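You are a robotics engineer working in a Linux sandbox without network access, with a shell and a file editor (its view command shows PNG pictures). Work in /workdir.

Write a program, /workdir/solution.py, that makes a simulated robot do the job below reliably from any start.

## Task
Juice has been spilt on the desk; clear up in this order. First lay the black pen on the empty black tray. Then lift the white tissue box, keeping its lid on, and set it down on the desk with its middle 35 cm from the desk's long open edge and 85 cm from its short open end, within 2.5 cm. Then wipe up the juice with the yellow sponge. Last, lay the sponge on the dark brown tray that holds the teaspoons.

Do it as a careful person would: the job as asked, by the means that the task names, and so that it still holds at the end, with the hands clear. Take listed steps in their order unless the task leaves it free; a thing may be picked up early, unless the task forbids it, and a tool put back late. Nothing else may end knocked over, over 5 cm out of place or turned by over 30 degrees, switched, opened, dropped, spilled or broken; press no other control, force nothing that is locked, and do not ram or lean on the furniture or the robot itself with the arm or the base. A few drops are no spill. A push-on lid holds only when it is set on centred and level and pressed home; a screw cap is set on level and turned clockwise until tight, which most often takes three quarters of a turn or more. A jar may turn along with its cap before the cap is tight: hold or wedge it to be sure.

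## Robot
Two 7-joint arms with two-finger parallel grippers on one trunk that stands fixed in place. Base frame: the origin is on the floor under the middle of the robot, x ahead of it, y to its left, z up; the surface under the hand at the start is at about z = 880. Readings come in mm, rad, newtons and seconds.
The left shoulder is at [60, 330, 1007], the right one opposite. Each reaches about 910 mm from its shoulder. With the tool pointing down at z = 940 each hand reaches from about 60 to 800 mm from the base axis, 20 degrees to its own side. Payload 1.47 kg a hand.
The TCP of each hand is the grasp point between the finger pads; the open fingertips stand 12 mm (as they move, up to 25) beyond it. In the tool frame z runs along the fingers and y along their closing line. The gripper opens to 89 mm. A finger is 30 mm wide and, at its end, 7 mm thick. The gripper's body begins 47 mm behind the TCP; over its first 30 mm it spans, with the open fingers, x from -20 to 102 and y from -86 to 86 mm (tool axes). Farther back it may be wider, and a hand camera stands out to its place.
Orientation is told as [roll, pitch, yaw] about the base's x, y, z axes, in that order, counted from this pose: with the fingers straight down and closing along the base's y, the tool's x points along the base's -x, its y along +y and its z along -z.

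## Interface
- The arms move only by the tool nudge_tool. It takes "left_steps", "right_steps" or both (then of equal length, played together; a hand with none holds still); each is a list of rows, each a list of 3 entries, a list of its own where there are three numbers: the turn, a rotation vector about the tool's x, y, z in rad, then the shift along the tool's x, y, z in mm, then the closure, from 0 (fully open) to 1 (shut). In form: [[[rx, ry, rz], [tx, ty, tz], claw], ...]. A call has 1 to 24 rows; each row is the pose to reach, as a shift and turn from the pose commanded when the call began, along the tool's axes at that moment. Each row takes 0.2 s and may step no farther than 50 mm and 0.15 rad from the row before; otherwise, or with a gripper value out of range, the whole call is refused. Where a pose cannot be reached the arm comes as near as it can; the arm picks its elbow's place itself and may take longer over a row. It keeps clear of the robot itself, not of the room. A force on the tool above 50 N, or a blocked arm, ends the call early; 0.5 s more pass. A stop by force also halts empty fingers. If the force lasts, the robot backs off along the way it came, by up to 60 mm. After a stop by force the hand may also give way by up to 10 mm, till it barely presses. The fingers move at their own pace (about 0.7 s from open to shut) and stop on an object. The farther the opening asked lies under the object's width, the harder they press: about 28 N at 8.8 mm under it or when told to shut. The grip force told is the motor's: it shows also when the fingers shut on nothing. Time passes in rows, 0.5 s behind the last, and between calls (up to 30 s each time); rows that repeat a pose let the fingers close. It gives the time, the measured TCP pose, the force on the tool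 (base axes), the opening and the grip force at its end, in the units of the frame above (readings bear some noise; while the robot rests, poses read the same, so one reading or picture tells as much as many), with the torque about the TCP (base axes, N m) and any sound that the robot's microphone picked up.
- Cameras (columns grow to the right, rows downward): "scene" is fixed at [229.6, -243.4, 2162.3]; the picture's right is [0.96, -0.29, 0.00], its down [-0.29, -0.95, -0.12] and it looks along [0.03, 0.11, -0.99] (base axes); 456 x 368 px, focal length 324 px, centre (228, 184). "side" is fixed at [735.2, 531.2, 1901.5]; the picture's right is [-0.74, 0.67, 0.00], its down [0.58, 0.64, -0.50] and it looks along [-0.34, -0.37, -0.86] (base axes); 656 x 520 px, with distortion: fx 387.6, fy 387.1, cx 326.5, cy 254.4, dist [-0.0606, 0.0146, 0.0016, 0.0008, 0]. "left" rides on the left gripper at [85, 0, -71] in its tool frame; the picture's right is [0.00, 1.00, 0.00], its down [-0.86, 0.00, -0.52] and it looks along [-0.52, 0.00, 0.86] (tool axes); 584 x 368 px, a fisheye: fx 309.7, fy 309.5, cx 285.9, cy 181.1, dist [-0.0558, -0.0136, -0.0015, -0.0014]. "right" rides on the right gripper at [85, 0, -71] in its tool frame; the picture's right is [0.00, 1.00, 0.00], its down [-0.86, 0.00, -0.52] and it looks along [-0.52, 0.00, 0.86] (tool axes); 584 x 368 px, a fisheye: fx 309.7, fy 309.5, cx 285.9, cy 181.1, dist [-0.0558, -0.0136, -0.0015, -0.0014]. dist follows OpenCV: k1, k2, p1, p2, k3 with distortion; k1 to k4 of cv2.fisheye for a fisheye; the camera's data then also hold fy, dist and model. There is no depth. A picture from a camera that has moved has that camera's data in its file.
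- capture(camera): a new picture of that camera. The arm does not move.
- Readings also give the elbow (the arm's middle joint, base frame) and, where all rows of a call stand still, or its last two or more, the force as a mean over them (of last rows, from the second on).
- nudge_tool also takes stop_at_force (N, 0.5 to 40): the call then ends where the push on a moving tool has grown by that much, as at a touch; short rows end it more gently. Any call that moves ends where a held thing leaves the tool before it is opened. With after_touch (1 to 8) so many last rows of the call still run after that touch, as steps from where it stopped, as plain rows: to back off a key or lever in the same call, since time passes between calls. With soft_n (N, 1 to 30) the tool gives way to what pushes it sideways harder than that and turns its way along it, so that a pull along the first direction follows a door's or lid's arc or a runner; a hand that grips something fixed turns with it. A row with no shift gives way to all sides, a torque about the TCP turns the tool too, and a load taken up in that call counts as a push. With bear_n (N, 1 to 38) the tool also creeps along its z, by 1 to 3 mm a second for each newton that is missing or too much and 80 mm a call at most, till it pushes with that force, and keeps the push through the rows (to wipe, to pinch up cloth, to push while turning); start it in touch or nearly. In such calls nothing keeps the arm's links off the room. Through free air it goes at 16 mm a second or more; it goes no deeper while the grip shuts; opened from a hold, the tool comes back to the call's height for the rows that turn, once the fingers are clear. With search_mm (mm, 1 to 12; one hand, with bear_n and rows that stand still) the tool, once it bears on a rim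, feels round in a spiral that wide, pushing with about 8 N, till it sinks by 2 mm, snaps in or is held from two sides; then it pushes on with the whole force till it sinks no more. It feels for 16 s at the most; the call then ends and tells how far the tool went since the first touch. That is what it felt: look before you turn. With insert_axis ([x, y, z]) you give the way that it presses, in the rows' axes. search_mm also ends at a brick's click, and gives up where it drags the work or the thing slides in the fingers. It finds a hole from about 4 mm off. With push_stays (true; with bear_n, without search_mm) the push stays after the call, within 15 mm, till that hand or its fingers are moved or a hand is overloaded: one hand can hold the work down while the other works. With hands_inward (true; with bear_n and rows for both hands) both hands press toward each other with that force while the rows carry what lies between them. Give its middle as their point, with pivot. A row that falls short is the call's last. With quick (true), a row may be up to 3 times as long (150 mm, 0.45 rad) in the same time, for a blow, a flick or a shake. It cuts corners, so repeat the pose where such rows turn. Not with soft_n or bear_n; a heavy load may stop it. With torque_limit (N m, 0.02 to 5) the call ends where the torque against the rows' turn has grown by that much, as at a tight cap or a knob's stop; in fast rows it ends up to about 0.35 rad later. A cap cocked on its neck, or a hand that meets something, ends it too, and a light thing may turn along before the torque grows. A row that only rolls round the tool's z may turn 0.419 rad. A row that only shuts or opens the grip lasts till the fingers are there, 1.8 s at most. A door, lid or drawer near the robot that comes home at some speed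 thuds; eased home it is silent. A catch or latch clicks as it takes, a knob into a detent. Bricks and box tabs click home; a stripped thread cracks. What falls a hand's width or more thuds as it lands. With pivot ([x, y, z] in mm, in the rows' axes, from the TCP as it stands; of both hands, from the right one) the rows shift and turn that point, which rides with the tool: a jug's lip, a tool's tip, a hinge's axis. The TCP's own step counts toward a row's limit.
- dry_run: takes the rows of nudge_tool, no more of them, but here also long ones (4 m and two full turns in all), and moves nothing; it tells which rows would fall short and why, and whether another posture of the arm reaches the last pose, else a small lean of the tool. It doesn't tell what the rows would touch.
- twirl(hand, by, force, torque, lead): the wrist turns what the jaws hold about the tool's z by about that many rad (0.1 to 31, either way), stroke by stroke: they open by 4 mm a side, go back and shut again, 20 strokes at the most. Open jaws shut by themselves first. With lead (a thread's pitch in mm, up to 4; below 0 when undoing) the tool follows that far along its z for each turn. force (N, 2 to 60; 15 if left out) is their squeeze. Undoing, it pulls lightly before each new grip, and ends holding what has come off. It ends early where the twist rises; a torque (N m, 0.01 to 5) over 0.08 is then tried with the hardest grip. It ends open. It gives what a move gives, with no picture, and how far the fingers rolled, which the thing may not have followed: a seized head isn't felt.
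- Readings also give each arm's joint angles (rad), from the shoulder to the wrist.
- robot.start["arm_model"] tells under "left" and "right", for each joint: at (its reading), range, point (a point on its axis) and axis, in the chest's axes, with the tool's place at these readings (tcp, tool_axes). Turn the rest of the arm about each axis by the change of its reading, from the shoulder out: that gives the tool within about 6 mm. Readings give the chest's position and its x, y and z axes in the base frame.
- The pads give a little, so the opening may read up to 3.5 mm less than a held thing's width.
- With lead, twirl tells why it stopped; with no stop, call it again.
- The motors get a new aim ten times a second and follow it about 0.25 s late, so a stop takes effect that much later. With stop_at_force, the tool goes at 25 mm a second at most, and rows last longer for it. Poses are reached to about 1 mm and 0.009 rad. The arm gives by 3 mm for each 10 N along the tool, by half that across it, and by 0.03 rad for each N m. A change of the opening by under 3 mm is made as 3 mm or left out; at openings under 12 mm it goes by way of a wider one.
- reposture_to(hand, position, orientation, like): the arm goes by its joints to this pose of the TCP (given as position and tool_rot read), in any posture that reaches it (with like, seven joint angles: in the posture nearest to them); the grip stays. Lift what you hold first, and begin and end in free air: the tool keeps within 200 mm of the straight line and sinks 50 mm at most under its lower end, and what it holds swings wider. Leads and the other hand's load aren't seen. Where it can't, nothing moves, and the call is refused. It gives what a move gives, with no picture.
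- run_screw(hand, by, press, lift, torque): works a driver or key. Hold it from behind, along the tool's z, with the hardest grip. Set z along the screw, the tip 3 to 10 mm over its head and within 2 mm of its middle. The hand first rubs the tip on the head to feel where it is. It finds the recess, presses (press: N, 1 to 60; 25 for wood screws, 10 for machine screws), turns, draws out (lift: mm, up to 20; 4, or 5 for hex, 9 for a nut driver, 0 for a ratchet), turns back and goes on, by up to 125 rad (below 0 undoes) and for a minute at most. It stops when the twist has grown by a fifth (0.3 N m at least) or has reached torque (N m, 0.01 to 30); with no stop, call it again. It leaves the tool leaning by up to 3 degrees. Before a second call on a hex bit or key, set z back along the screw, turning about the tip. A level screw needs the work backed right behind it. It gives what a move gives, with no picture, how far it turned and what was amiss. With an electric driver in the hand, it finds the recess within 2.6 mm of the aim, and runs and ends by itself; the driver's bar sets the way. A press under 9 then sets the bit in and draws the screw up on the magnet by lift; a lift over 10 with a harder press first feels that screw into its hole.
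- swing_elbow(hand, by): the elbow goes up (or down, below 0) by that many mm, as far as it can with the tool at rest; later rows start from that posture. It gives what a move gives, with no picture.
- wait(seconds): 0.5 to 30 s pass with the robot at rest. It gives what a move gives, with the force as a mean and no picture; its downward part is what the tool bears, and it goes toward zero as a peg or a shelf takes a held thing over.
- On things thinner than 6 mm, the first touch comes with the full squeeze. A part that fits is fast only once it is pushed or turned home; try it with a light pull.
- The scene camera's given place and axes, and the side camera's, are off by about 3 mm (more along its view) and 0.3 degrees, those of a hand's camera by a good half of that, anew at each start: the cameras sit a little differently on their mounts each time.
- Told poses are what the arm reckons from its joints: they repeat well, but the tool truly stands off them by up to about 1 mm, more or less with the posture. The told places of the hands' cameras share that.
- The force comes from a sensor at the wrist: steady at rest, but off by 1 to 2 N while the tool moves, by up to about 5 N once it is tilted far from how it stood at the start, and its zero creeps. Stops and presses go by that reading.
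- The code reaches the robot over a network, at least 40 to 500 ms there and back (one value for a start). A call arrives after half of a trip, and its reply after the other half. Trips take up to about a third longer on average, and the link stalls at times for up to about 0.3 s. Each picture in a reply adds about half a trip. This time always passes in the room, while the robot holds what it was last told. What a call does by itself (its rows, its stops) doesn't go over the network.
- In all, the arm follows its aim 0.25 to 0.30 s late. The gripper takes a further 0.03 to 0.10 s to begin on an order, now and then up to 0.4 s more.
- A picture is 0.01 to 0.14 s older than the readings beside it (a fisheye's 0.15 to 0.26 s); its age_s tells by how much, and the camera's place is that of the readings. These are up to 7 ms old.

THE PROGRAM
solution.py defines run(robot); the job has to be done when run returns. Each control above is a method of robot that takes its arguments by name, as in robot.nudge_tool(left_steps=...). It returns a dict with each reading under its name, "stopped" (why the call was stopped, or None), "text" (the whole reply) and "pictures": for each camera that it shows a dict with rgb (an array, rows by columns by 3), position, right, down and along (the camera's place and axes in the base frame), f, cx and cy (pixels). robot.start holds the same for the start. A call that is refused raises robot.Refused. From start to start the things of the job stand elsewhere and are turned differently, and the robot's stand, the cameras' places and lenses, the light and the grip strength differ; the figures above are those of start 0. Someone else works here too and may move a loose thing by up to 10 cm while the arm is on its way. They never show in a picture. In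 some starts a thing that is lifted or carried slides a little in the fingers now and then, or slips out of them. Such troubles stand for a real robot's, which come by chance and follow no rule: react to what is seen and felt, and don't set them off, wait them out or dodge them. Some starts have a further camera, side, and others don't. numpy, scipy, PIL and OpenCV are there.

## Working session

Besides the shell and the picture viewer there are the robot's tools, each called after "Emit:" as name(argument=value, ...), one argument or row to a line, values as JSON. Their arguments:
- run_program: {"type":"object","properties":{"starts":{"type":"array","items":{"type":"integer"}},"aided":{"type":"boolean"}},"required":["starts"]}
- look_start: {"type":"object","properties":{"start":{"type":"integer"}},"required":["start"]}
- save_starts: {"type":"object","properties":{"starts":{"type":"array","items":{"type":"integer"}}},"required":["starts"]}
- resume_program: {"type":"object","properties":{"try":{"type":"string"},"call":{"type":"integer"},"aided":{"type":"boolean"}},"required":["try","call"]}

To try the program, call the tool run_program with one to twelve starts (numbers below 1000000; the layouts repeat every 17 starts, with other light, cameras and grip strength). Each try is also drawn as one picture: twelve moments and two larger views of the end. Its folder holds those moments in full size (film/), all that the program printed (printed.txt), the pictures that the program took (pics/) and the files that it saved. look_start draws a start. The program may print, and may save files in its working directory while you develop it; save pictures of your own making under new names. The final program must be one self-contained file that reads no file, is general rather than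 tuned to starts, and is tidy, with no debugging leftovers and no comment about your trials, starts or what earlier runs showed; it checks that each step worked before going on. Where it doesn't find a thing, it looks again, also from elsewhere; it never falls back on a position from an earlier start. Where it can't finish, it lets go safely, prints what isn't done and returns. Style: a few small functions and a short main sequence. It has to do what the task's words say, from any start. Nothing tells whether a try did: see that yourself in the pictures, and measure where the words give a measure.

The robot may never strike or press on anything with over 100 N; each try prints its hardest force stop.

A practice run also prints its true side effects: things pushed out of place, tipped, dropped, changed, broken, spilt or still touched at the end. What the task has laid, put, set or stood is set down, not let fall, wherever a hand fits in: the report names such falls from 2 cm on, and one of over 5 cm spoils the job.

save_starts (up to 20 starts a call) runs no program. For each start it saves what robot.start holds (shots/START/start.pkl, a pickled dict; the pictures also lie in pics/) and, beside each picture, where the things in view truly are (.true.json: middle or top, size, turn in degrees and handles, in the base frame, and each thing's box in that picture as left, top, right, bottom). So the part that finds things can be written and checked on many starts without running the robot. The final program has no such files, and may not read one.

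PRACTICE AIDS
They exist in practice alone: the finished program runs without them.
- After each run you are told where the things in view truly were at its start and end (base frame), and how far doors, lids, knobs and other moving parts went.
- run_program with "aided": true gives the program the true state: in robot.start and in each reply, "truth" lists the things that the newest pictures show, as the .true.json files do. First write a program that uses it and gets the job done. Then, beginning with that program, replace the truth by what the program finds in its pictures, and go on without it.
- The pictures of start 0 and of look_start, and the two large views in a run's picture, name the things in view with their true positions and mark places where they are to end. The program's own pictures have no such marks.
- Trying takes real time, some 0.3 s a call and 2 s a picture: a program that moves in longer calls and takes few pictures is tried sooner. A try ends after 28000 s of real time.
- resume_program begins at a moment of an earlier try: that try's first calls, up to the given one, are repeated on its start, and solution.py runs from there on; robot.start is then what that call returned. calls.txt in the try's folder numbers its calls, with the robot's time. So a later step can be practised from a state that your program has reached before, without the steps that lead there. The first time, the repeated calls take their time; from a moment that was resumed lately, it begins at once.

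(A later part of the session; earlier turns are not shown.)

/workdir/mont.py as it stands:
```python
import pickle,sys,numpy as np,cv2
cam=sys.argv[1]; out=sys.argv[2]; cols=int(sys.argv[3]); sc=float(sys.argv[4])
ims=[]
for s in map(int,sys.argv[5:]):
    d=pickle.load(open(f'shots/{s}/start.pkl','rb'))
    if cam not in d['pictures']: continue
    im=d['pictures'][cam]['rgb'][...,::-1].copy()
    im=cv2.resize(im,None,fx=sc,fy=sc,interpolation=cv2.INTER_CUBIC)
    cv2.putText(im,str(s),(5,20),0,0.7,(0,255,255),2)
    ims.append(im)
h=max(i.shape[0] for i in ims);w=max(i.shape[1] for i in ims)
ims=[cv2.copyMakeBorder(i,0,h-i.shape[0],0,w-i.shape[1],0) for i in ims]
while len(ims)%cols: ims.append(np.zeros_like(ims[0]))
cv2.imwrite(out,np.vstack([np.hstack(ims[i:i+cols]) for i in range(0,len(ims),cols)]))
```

View /tmp/a.png

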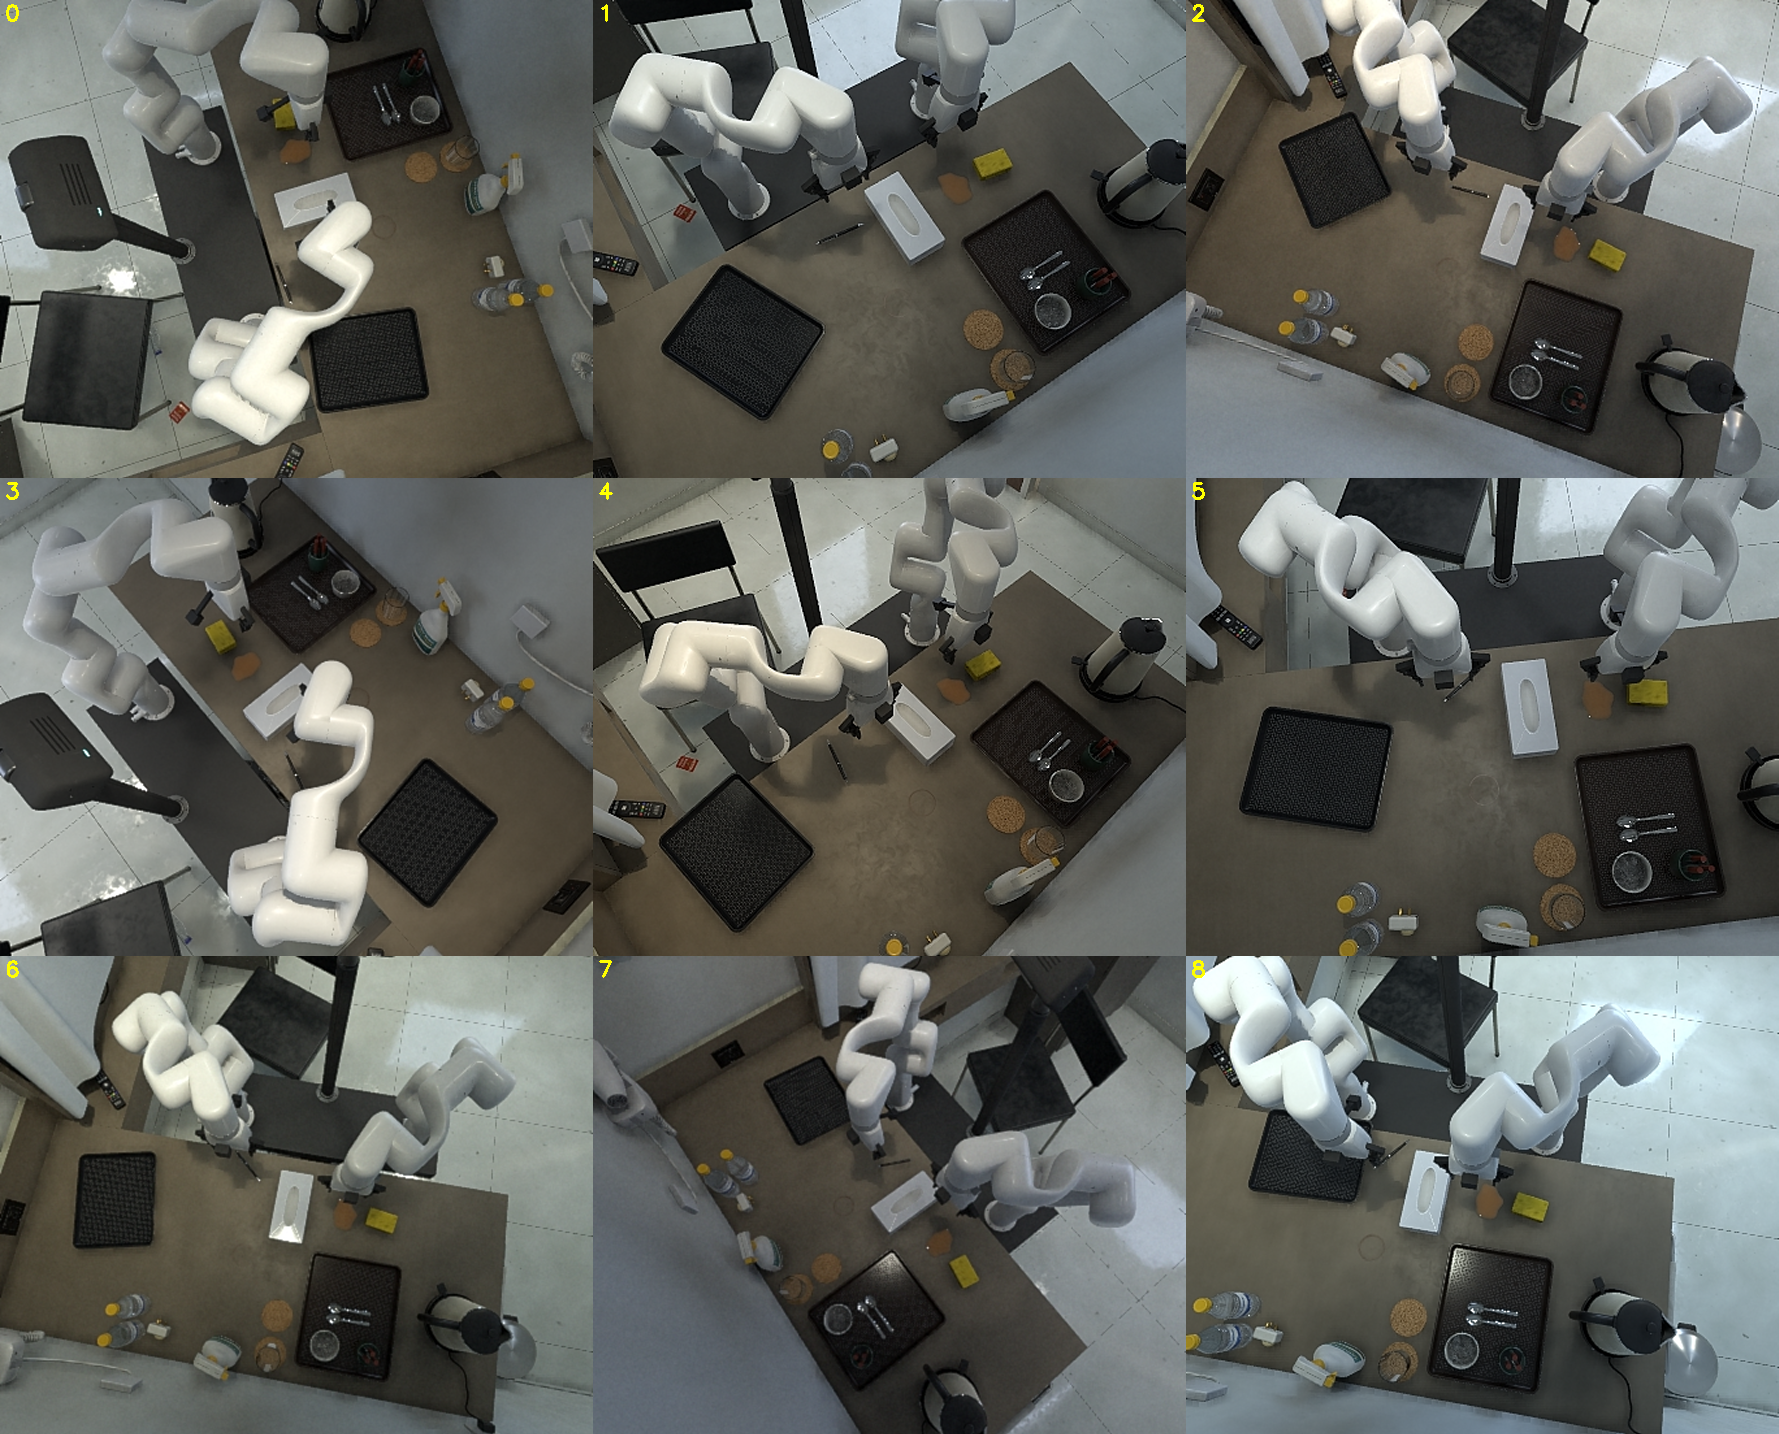

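View /tmp/b.png

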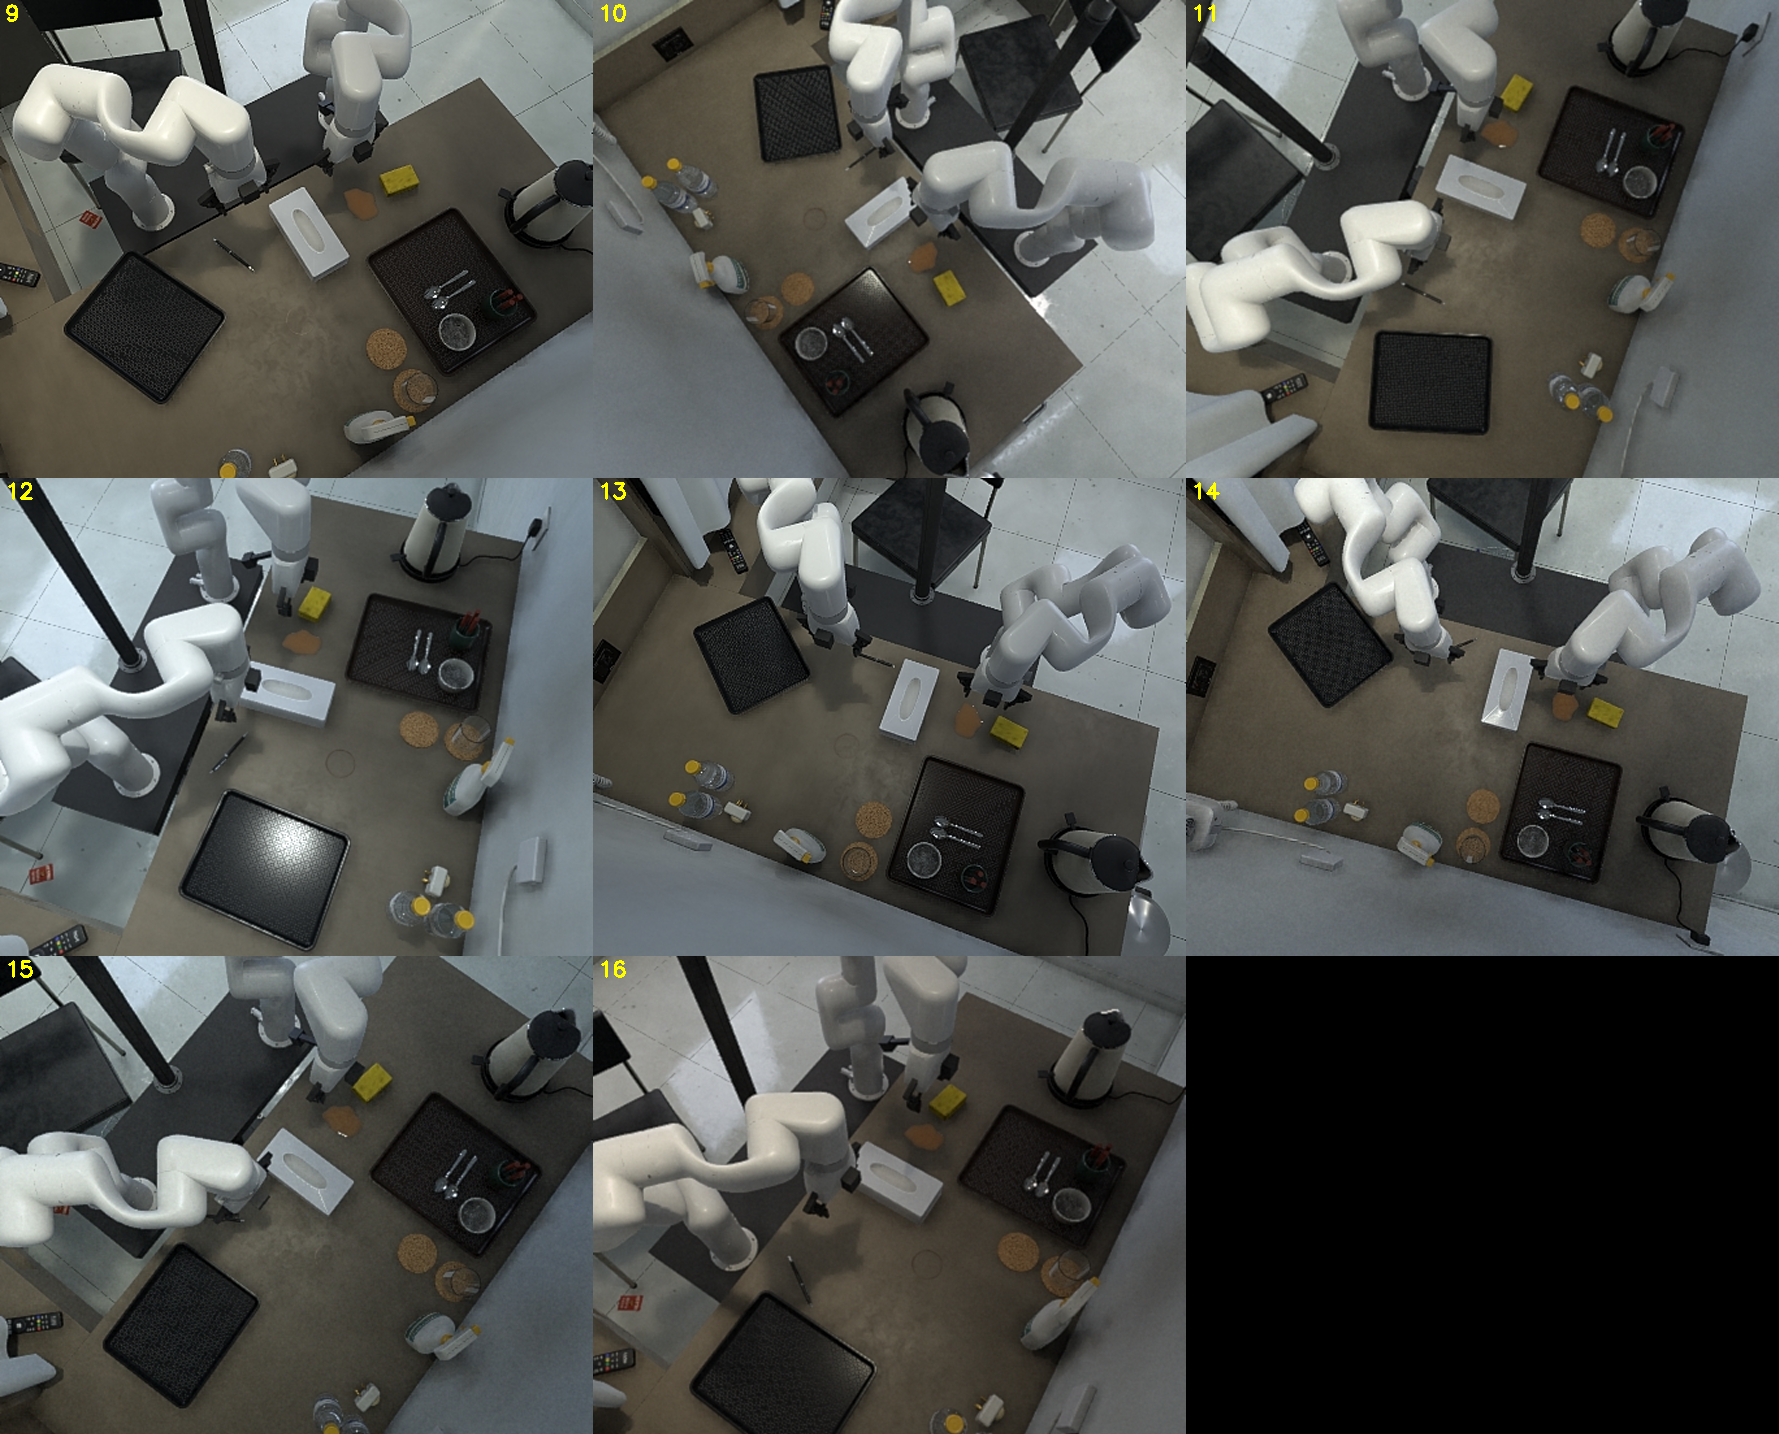

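```bash
cd /workdir; python3 mont.py right /tmp/a.png 3 1 0 1 4 7 8 12; python3 mont.py left /tmp/b.png 3 1 1 4 5 7 12 13; python3 -c "
import pickle
for s in range(17):
    d=pickle.load(open(f'shots/{s}/start.pkl','rb'))
    p=d['pictures']
    print(s,p['scene']['position'],p['scene']['f'],p['scene']['rgb'].shape,p['scene'].get('model'),p['left']['rgb'].shape,p['left']['f'],p['left'].get('model'),p['right']['f'],p['right'].get('model'),d['left_joint angles'],d['right_joint angles'])
"
```

```text
0 [ 229.6 -243.4 2162.3] 324.4 (368, 456, 3) None (368, 584, 3) 309.7 fisheye 309.7 fisheye [0.967, -0.321, -0.307, 1.651, -0.098, 1.794, -2.487] [1.08, -0.44, -0.398, 1.986, -0.166, 1.566, -2.423]
1 [ 795.  -288.1 2107.3] 375.9 (368, 456, 3) None (368, 584, 3) 309.7 fisheye 309.7 fisheye [0.86, -0.372, -0.23, 1.848, -0.084, 1.656, -2.505] [1.044, -0.311, -0.356, 1.681, -0.108, 1.752, -2.457]
2 [ 734.5   93.4 2133. ] 330.9 (368, 456, 3) None (368, 584, 3) 309.7 fisheye 309.7 fisheye [0.869, -0.377, -0.241, 1.829, -0.089, 1.681, -2.506] [1.157, -0.449, -0.442, 1.826, -0.188, 1.723, -2.416]
3 [ 125.4 -331.7 2137.2] 333.7 (368, 456, 3) None (368, 584, 3) 309.7 fisheye 309.7 fisheye [1.059, -0.387, -0.379, 1.653, -0.147, 1.852, -2.477] [1.079, -0.464, -0.398, 1.979, -0.175, 1.593, -2.426]
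4 [ 737.  -426.9 2096.5] 356.9 (368, 456, 3) None (368, 584, 3) 309.7 fisheye 309.7 fisheye [1.033, -0.442, -0.363, 1.93, -0.152, 1.625, -2.449] [1.072, -0.424, -0.387, 1.92, -0.157, 1.618, -2.433]
5 [ 689.7 -155.  2143.3] 404.6 (368, 456, 3) None (368, 584, 3) 309.7 fisheye 309.7 fisheye [0.798, -0.471, -0.211, 2.054, -0.096, 1.55, -2.531] [1.22, -0.536, -0.475, 1.843, -0.239, 1.778, -2.388]
6 [ 623.3   11.6 2172.8] 298.2 (368, 456, 3) None (368, 584, 3) 309.7 fisheye 309.7 fisheye [0.761, -0.243, -0.113, 1.726, -0.03, 1.658, -2.492] [1.208, -0.592, -0.45, 1.784, -0.258, 1.892, -2.396]
7 [ 615.7  336.7 2099.9] 273.5 (368, 456, 3) None (368, 584, 3) 309.7 fisheye 309.7 fisheye [0.997, -0.546, -0.342, 1.768, -0.185, 1.888, -2.499] [0.686, -0.208, -0.016, 1.827, -0.003, 1.522, -2.471]
8 [ 642.6  198.8 2055.2] 314.9 (368, 456, 3) None (368, 584, 3) 309.7 fisheye 309.7 fisheye [1.105, -0.386, -0.403, 1.812, -0.15, 1.686, -2.431] [1.072, -0.351, -0.379, 1.765, -0.129, 1.705, -2.443]
9 [ 773.9 -260.3 2114.3] 377.3 (368, 456, 3) None (368, 584, 3) 309.7 fisheye 309.7 fisheye [0.789, -0.286, -0.148, 1.803, -0.044, 1.623, -2.496] [0.99, -0.283, -0.323, 1.583, -0.091, 1.826, -2.485]
10 [ 598.7  215.2 2079.2] 299.3 (368, 456, 3) None (368, 584, 3) 309.7 fisheye 309.7 fisheye [0.606, -0.136, 0.035, 1.475, 0.005, 1.803, -2.499] [1.213, -0.52, -0.48, 1.916, -0.234, 1.691, -2.381]
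11 [ 513.5 -201.1 2161.4] 349.9 (368, 456, 3) None (368, 584, 3) 309.7 fisheye 309.7 fisheye [0.848, -0.415, -0.23, 1.915, -0.096, 1.634, -2.512] [1.07, -0.419, -0.384, 1.887, -0.154, 1.644, -2.436]
12 [ 585.  -558.5 2029.1] 371.8 (368, 456, 3) None (368, 584, 3) 309.7 fisheye 309.7 fisheye [0.89, -0.239, -0.208, 1.798, -0.049, 1.58, -2.454] [1.196, -0.597, -0.478, 2.046, -0.264, 1.637, -2.37]
13 [ 780.   180.4 2099.6] 332.4 (368, 456, 3) None (368, 584, 3) 309.7 fisheye 309.7 fisheye [1.175, -0.763, -0.607, 2.047, -0.41, 1.745, -2.508] [0.588, -0.136, 0.059, 1.499, 0.009, 1.778, -2.494]
14 [ 615.2   35.8 2171.5] 328.3 (368, 456, 3) None (368, 584, 3) 309.7 fisheye 309.7 fisheye [1.162, -0.428, -0.445, 1.737, -0.183, 1.791, -2.426] [1.199, -0.508, -0.48, 1.986, -0.227, 1.613, -2.377]
15 [ 536.6 -190.5 2154.3] 382.4 (368, 456, 3) None (368, 584, 3) 309.7 fisheye 309.7 fisheye [0.888, -0.412, -0.26, 1.881, -0.103, 1.66, -2.499] [1.072, -0.407, -0.384, 1.888, -0.15, 1.632, -2.435]
16 [ 676.6 -508.1 2052.4] 392.7 (368, 456, 3) None (368, 584, 3) 309.7 fisheye 309.7 fisheye [0.634, -0.169, 0.003, 1.548, 0.0, 1.765, -2.505] [1.175, -0.576, -0.457, 1.957, -0.246, 1.71, -2.391]
```

View /tmp/a.png

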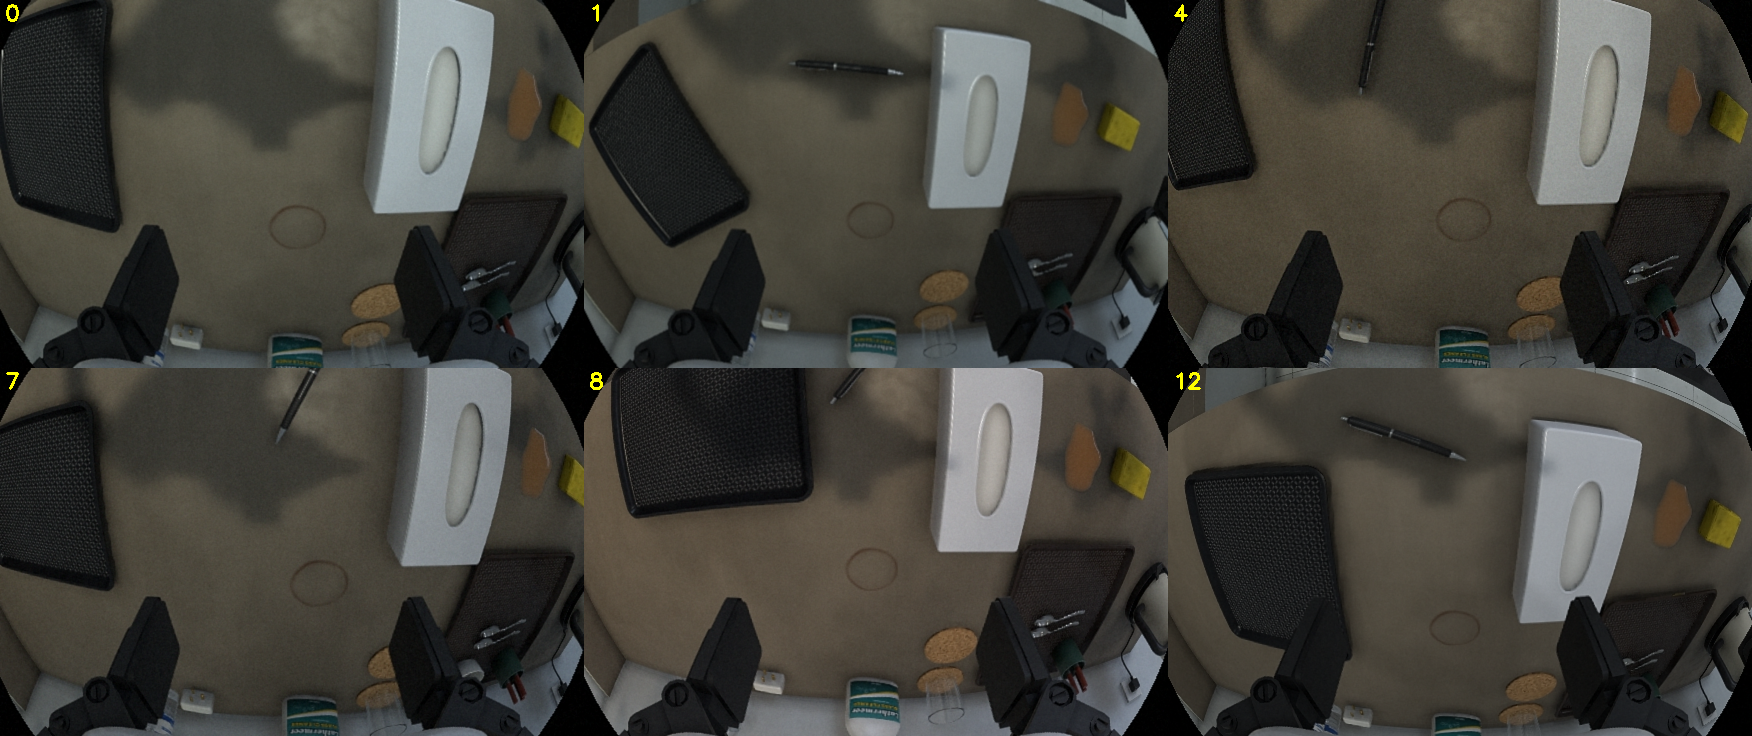

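View /tmp/b.png

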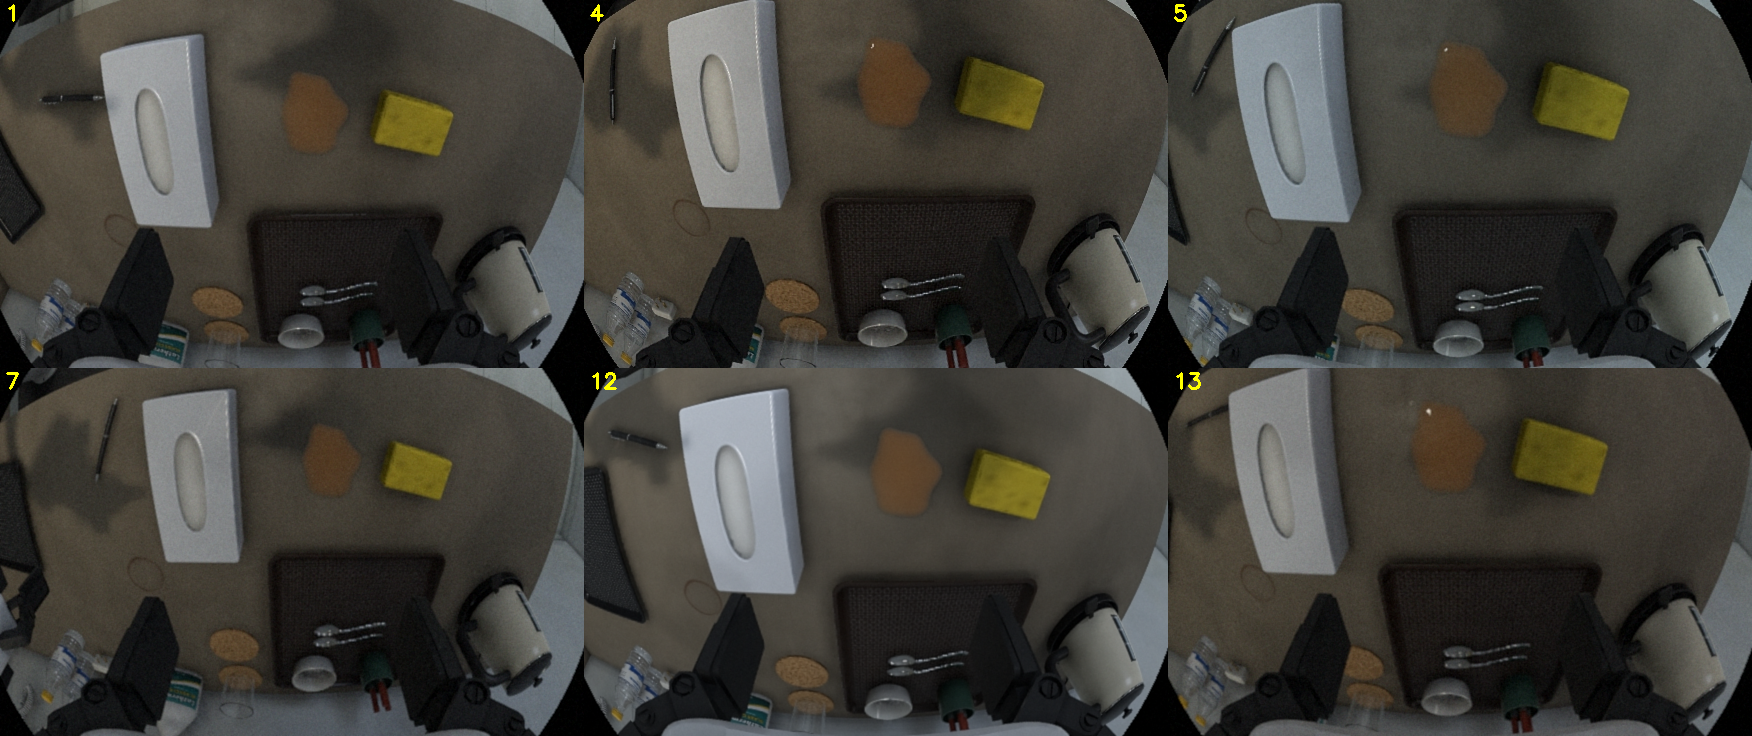

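```bash
mkdir -p /workdir/dev; cd /workdir; cat > dev/lib0.py <<'E'
import numpy as np, cv2, pickle
from scipy.spatial.transform import Rotation as Rot, Slerp
DOWN = np.diag([-1.0, 1.0, -1.0])
HANDS=('left','right')
def tool(yaw=0.0, pitch=0.0):
    """yaw about base z after pitch about base y (degrees); pitch>0: fingers point back (-x)"""
    return Rot.from_euler('yz', [pitch, yaw], degrees=True).as_matrix() @ DOWN
class Rig:
    def __init__(s, robot):
        s.robot=robot; s.now=robot.start; s.claw={'left':0.0,'right':0.0}; s.n=0
    def pose(s,h):
        return np.array(s.now[h+'_position'],float), Rot.from_euler('xyz',s.now[h+'_tool_rot']).as_matrix()@DOWN
    def call(s,name,**k):
        r=getattr(s.robot,name)(**k)
        if 'left_position' in r: s.now=r
        return r
    def show(s,tag):
        r=s.now
        print(tag,'t',r['t'],'stopped',r['stopped'],list(r['pictures']))
        for h in HANDS: print('   ',h,r[h+'_position'],r[h+'_tool_rot'],'F',r[h+'_contact_force'],'w',r[h+'_grip_width'],r[h+'_grip_force'],'q',r[h+'_joint angles'])
    def rows(s,h,poses):
        p0,R0=s.pose(h)
        return [[Rot.from_matrix(R0.T@R).as_rotvec().tolist(),(R0.T@(p-p0)).tolist(),float(c)] for p,R,c in poses]
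    def path(s,goals,step=45,turn=0.14):
        n=1
        for h,(p,R) in goals.items():
            p0,R0=s.pose(h)
            n=max(n,int(np.ceil(np.linalg.norm(np.array(p)-p0)/step)),int(np.ceil(Rot.from_matrix(R0.T@R).magnitude()/turn)))
        out={}
        for h,(p,R) in goals.items():
            p0,R0=s.pose(h); v=Rot.from_matrix(R0.T@R).as_rotvec()
            out[h]=[(p0+(np.array(p)-p0)*k/n,R0@Rot.from_rotvec(v*k/n).as_matrix(),s.claw[h]) for k in range(1,n+1)]
        return out
    def play(s,paths,**opt):
        n=len(next(iter(paths.values())))
        for i in range(0,n,24):
            r=s.call('nudge_tool',**{h+'_steps':s.rows(h,P[i:i+24]) for h,P in paths.items()},**opt)
            if r['stopped']: break
        return r
    def go(s,step=45,opt={},**goals):
        return s.play(s.path(goals,step),**opt)
    def grip(s,h,c,n=1):
        s.claw[h]=c
        return s.call('nudge_tool',**{h+'_steps':[[[0,0,0],[0,0,0],c]]*n})
    def snap(s,cam,name=None):
        r=s.call('capture',camera=cam)
        return r['pictures'][cam]
def truth(r):
    T=r['truth']
    if isinstance(T,dict): T=T['things']
    return {t['name']:t for t in T}
E
cat > dev/e1.py <<'E'
def run(robot):
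    g=Rig(robot)
    print(type(robot.start['truth']))
    r=g.go(left=((370,380,1260),tool(0,15)),right=((370,-300,1260),tool(0,15)))
    g.show('survey'); print(r['text']); print(r.keys())
    r=robot.capture(camera='left'); print(r['text'],r.keys())
    g.snap('right'); g.snap('scene')
    g.go(left=((370,380,1330),tool(0,20)),right=((370,-300,1330),tool(0,20)))
    g.show('survey2')
    g.snap('left'); g.snap('right')
    # box posture
    g.go(left=((360,150,1050),tool(-90,-45)),right=((360,-150,1050),tool(90,-45)))
    g.show('boxA')
    g.snap('left'); g.snap('right'); g.snap('side')
    g.go(left=((360,150,1100),tool(0,0)),right=((360,-150,1100),tool(0,0)))
    g.show('mid')
    g.go(left=((360,150,1050),tool(80,45)),right=((360,-150,1050),tool(-80,45)))
    g.show('boxB')
    g.snap('left'); g.snap('right'); g.snap('side')
E
cat dev/lib0.py dev/e1.py > solution.py
```

```text
(no output)
```

Emit:
run_program(
  starts=[0],
  aided=true,
)

```text
start 0: the program ran to its end; ended at 16 s after 16 calls; force stops 0; side effects: none; picture: runs/002_start0/film.png
truly, at the start (base frame, mm): pen middle [199.0, -202.0, 885.0], turned 94.0 degrees; black tray top [368.0, -488.0, 884.0], turned 171.0 degrees; tissue box middle [360.0, 0.0, 907.0], turned 180.0 degrees; desk top top [541.0, -78.0, 880.0], turned 180.0 degrees; sponge middle [350.0, 300.0, 895.0]; brown tray top [665.0, 240.0, 884.0], turned 180.0 degrees; tissue box lid middle [360.0, 0.0, 935.0], turned 180.0 degrees; tissue middle [360.0, 0.0, 930.0], its own corners [[455.0, 46.0, 930.0], [265.0, 46.0, 930.0], [265.0, -46.0, 930.0], [455.0, -46.0, 930.0]], 100% lying open; serving tray middle [368.0, -488.0, 889.0], turned 171.0 degrees; teaspoon middle [653.0, 240.0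, 891.0], turned -90.0 degrees; coaster middle [710.0, 15.0, 883.0], turned -165.0 degrees
truly, at the end (base frame, mm): pen middle [199.0, -202.0, 885.0], turned 94.0 degrees; black tray top [371.0, -487.0, 884.0], turned 171.0 degrees; tissue box middle [360.0, 0.0, 907.0], turned 180.0 degrees; desk top top [541.0, -78.0, 880.0], turned 180.0 degrees; sponge middle [350.0, 300.0, 895.0]; brown tray top [665.0, 240.0, 884.0], turned 180.0 degrees; tissue box lid middle [360.0, 0.0, 935.0], turned 180.0 degrees; tissue middle [360.0, 0.0, 930.0], its own corners [[455.0, 46.0, 930.0], [265.0, 46.0, 930.0], [265.0, -46.0, 930.0], [455.0, -46.0, 930.0]], 100% lying open; teaspoon middle [653.0, 240.0, 891.0], turned -90.0 degrees; tea tray middle [665.0, 240.0, 889.0], turned 180.0 degrees; teaspoon middle [685.0, 240.0, 891.0], turned -90.0 degrees; serving tray middle [371.0, -487.0, 889.0], turned 171.0 degrees; coaster middle [710.0, 15.0, 883.0], turned -165.0 degrees; kettle switch middle [534.0, 512.0, 918.0], turned to 0.0 degrees (shut 0.0, open 14.0); sugar dish middle [765.0, 175.0, 906.0], turned 180.0 degrees; tea stick middle [751.0, 305.0, 950.0], turned 180.0 degrees
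truly, parts that move: kettle lid turns from 0 (shut) to 82 (open) degrees: -0 at the start, -0 to -0 on the way, -0 at the end; kettle switch turns from 0 (shut) to 14 (open) degrees: 0 at the start, 0 to 0 on the way, 0 at the end
bow: [87.1, 386.0, 1298.2]
right_position: [370.5, -300.0, 1260.0]
right_tool_rot: [0.009, 0.258, 0.005]
right_contact_force: [0.4, -0.9, 0.0]
right_ft_torque: [0.11, 0.06, -0.03]
right_grip_width: 88.9
right_grip_force: 0.1
right_joint angles: [1.005, -0.152, -0.787, 1.236, -0.052, 2.264, -2.936]
right_elbow: [86.8, -356.0, 1302.0]
left joints allow a turn about the tool's z of: [0.873, -6.283]
right joints allow a turn about the tool's z of: [5.934, -0.175]
chest position: [-0.1, -0.2, 1007.1]
chest axes: [[1.0, 0.0, -0.0001], [0.0, 1.0, 0.0001], [0.0001, -0.0001, 1.0]]
dict_keys(['stopped', 'text', 't', 'left_position', 'left_tool_rot', 'left_contact_force', 'left_ft_torque', 'left_grip_width', 'left_grip_force', 'left_joint angles', 'left_elbow', 'right_position', 'right_tool_rot', 'right_contact_force', 'right_ft_torque', 'right_grip_width', 'right_grip_force', 'right_joint angles', 'right_elbow', "left joints allow a turn about the tool's z of", "right joints allow a turn about the tool's z of", 'chest position', 'chest axes', 'truth', 'pictures'])
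taken dict_keys(['stopped', 'text', 'taken', 'truth', 'pictures'])
survey2 t 4.6 stopped None []
    left [369.9, 379.8, 1310.2] [0.002, 0.321, 0.005] F [0.2, 0.2, -0.2] w 88.9 0.1 q [2.447, -0.394, -1.866, 0.536, -0.49, 2.717, -2.951]
    right [370.1, -300.2, 1310.8] [-0.006, 0.325, -0.003] F [0.9, -0.5, 0.0] w 88.9 0.0 q [2.628, -0.469, -1.618, 0.51, -0.511, 2.74, -2.552]
boxA t 9.1 stopped stopped in row 14 (left hand): the arm was blocked (forearm on something outside); the commanded pose is now the measured one []
    left [362.2, 191.7, 1092.5] [-0.136, -0.593, -1.243] F [0.2, 0.2, -0.1] w 88.9 0.0 q [2.026, -1.803, -0.667, 2.321, -0.948, 1.768, -3.058]
    right [359.3, -173.1, 1105.8] [0.152, -0.621, 1.246] F [-0.5, -0.2, 0.1] w 88.9 0.0 q [2.053, -1.766, -0.67, 2.307, -0.932, 1.712, -3.042]
mid t 12.3 stopped None []
    left [360.5, 149.9, 1100.0] [0.0, -0.004, 0.003] F [-0.1, 0.6, -0.5] w 88.9 0.0 q [2.042, -0.967, -0.845, 2.011, -0.693, 1.826, -1.871]
    right [360.2, -150.1, 1100.6] [0.0, 0.002, 0.003] F [0.0, 0.2, -0.1] w 88.9 0.0 q [2.026, -0.949, -0.846, 2.007, -0.675, 1.817, -1.894]
boxB t 15.3 stopped None []
    left [360.1, 150.1, 1049.5] [0.01, 0.794, 1.405] F [0.0, 0.3, -0.3] w 88.9 0.1 q [1.522, -1.279, -1.028, 2.468, -0.365, 1.117, -0.904]
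    right [359.7, -149.8, 1049.2] [-0.001, 0.782, -1.4] F [-0.3, -0.8, 0.5] w 88.9 0.1 q [1.496, -1.241, -1.016, 2.475, -0.332, 1.103, -0.934]
```

```bash
cd /workdir; ls runs/002_start0 runs/002_start0/pics; cat runs/002_start0/calls.txt; head -30 runs/002_start0/printed.txt; cat > mp.py <<'E'
import sys,numpy as np,cv2,os
out=sys.argv[1]; cols=int(sys.argv[2]); sc=float(sys.argv[3])
ims=[]
for f in sys.argv[4:]:
    im=cv2.imread(f)
    im=cv2.resize(im,None,fx=sc,fy=sc,interpolation=cv2.INTER_CUBIC if sc>1 else cv2.INTER_AREA)
    cv2.putText(im,f.replace('runs/','').replace('pics/','').replace('.png',''),(5,15),0,0.5,(0,255,255),1)
    ims.append(im)
h=max(i.shape[0] for i in ims);w=max(i.shape[1] for i in ims)
ims=[cv2.copyMakeBorder(i,0,h-i.shape[0],0,w-i.shape[1],0) for i in ims]
while len(ims)%cols: ims.append(np.zeros_like(ims[0]))
cv2.imwrite(out,np.vstack([np.hstack(ims[i:i+cols]) for i in range(0,len(ims),cols)]))
E
python3 mp.py /tmp/a.png 3 0.9 $(ls runs/002_start0/pics/*.png | grep -v 000_)
```

```text
runs/002_start0:
calls.txt
film
film.png
pics
printed.txt
solution.py

runs/002_start0/pics:
000_left.json
000_left.png
000_right.json
000_right.png
000_scene.json
000_scene.png
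000_side.json
000_side.png
002_left.json
002_left.png
003_right.json
003_right.png
004_scene.json
004_scene.png
006_left.json
006_left.png
007_right.json
007_right.png
010_left.json
010_left.png
011_right.json
011_right.png
012_side.json
012_side.png
016_left.json
016_left.png
017_right.json
017_right.png
018_side.json
018_side.png
1 1.9 s nudge_tool
2 1.9 s capture
3 2.0 s capture
4 2.1 s capture
5 4.6 s nudge_tool
6 4.7 s capture
7 5.0 s capture
8 9.1 s nudge_tool
9 9.2 s capture
10 9.3 s capture
11 9.4 s capture
12 12.3 s nudge_tool
13 15.3 s nudge_tool
14 15.3 s capture
15 15.5 s capture
16 15.6 s capture
<class 'list'>
survey t 1.9 stopped None []
    left [369.5, 379.6, 1260.4] [-0.004, 0.265, -0.002] F [0.1, -0.3, -0.1] w 88.9 0.0 q [1.201, -0.232, -1.051, 1.216, -0.199, 2.297, -3.068]
    right [370.5, -300.0, 1260.0] [0.009, 0.258, 0.005] F [0.4, -0.9, 0.0] w 88.9 0.1 q [1.005, -0.152, -0.787, 1.236, -0.052, 2.264, -2.936]
t: 1.9
left_position: [369.5, 379.6, 1260.4]
left_tool_rot: [-0.004, 0.265, -0.002]
left_contact_force: [0.1, -0.3, -0.1]
left_ft_torque: [0.05, -0.01, -0.01]
left_grip_width: 88.9
left_grip_force: 0.0
left_joint angles: [1.201, -0.232, -1.051, 1.216, -0.199, 2.297, -3.068]
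left_elbow: [87.1, 386.0, 1298.2]
right_position: [370.5, -300.0, 1260.0]
right_tool_rot: [0.009, 0.258, 0.005]
right_contact_force: [0.4, -0.9, 0.0]
right_ft_torque: [0.11, 0.06, -0.03]
right_grip_width: 88.9
right_grip_force: 0.1
right_joint angles: [1.005, -0.152, -0.787, 1.236, -0.052, 2.264, -2.936]
right_elbow: [86.8, -356.0, 1302.0]
left joints allow a turn about the tool's z of: [0.873, -6.283]
right joints allow a turn about the tool's z of: [5.934, -0.175]
chest position: [-0.1, -0.2, 1007.1]
chest axes: [[1.0, 0.0, -0.0001], [0.0, 1.0, 0.0001], [0.0001, -0.0001, 1.0]]
dict_keys(['stopped', 'text', 't', 'left_position', 'left_tool_rot', 'left_contact_force', 'left_ft_torque', 'left_grip_width', 'left_grip_force', 'left_joint angles', 'left_elbow', 'right_position', 'right_tool_rot', 'right_contact_force', 'right_ft_torque', 'right_grip_width', 'right_grip_force', 'right_joint angles', 'right_elbow', "left joints allow a turn about the tool's z of", "right joints allow a turn about the tool's z of", 'chest position', 'chest axes', 'truth', 'pictures'])
taken dict_keys(['stopped', 'text', 'taken', 'truth', 'pictures'])
survey2 t 4.6 stopped None []
    left [369.9, 379.8, 1310.2] [0.002, 0.321, 0.005] F [0.2, 0.2, -0.2] w 88.9 0.1 q [2.447, -0.394, -1.866, 0.536, -0.49, 2.717, -2.951]
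    right [370.1, -300.2, 1310.8] [-0.006, 0.325, -0.003] F [0.9, -0.5, 0.0] w 88.9 0.0 q [2.628, -0.469, -1.618, 0.51, -0.511, 2.74, -2.552]
```

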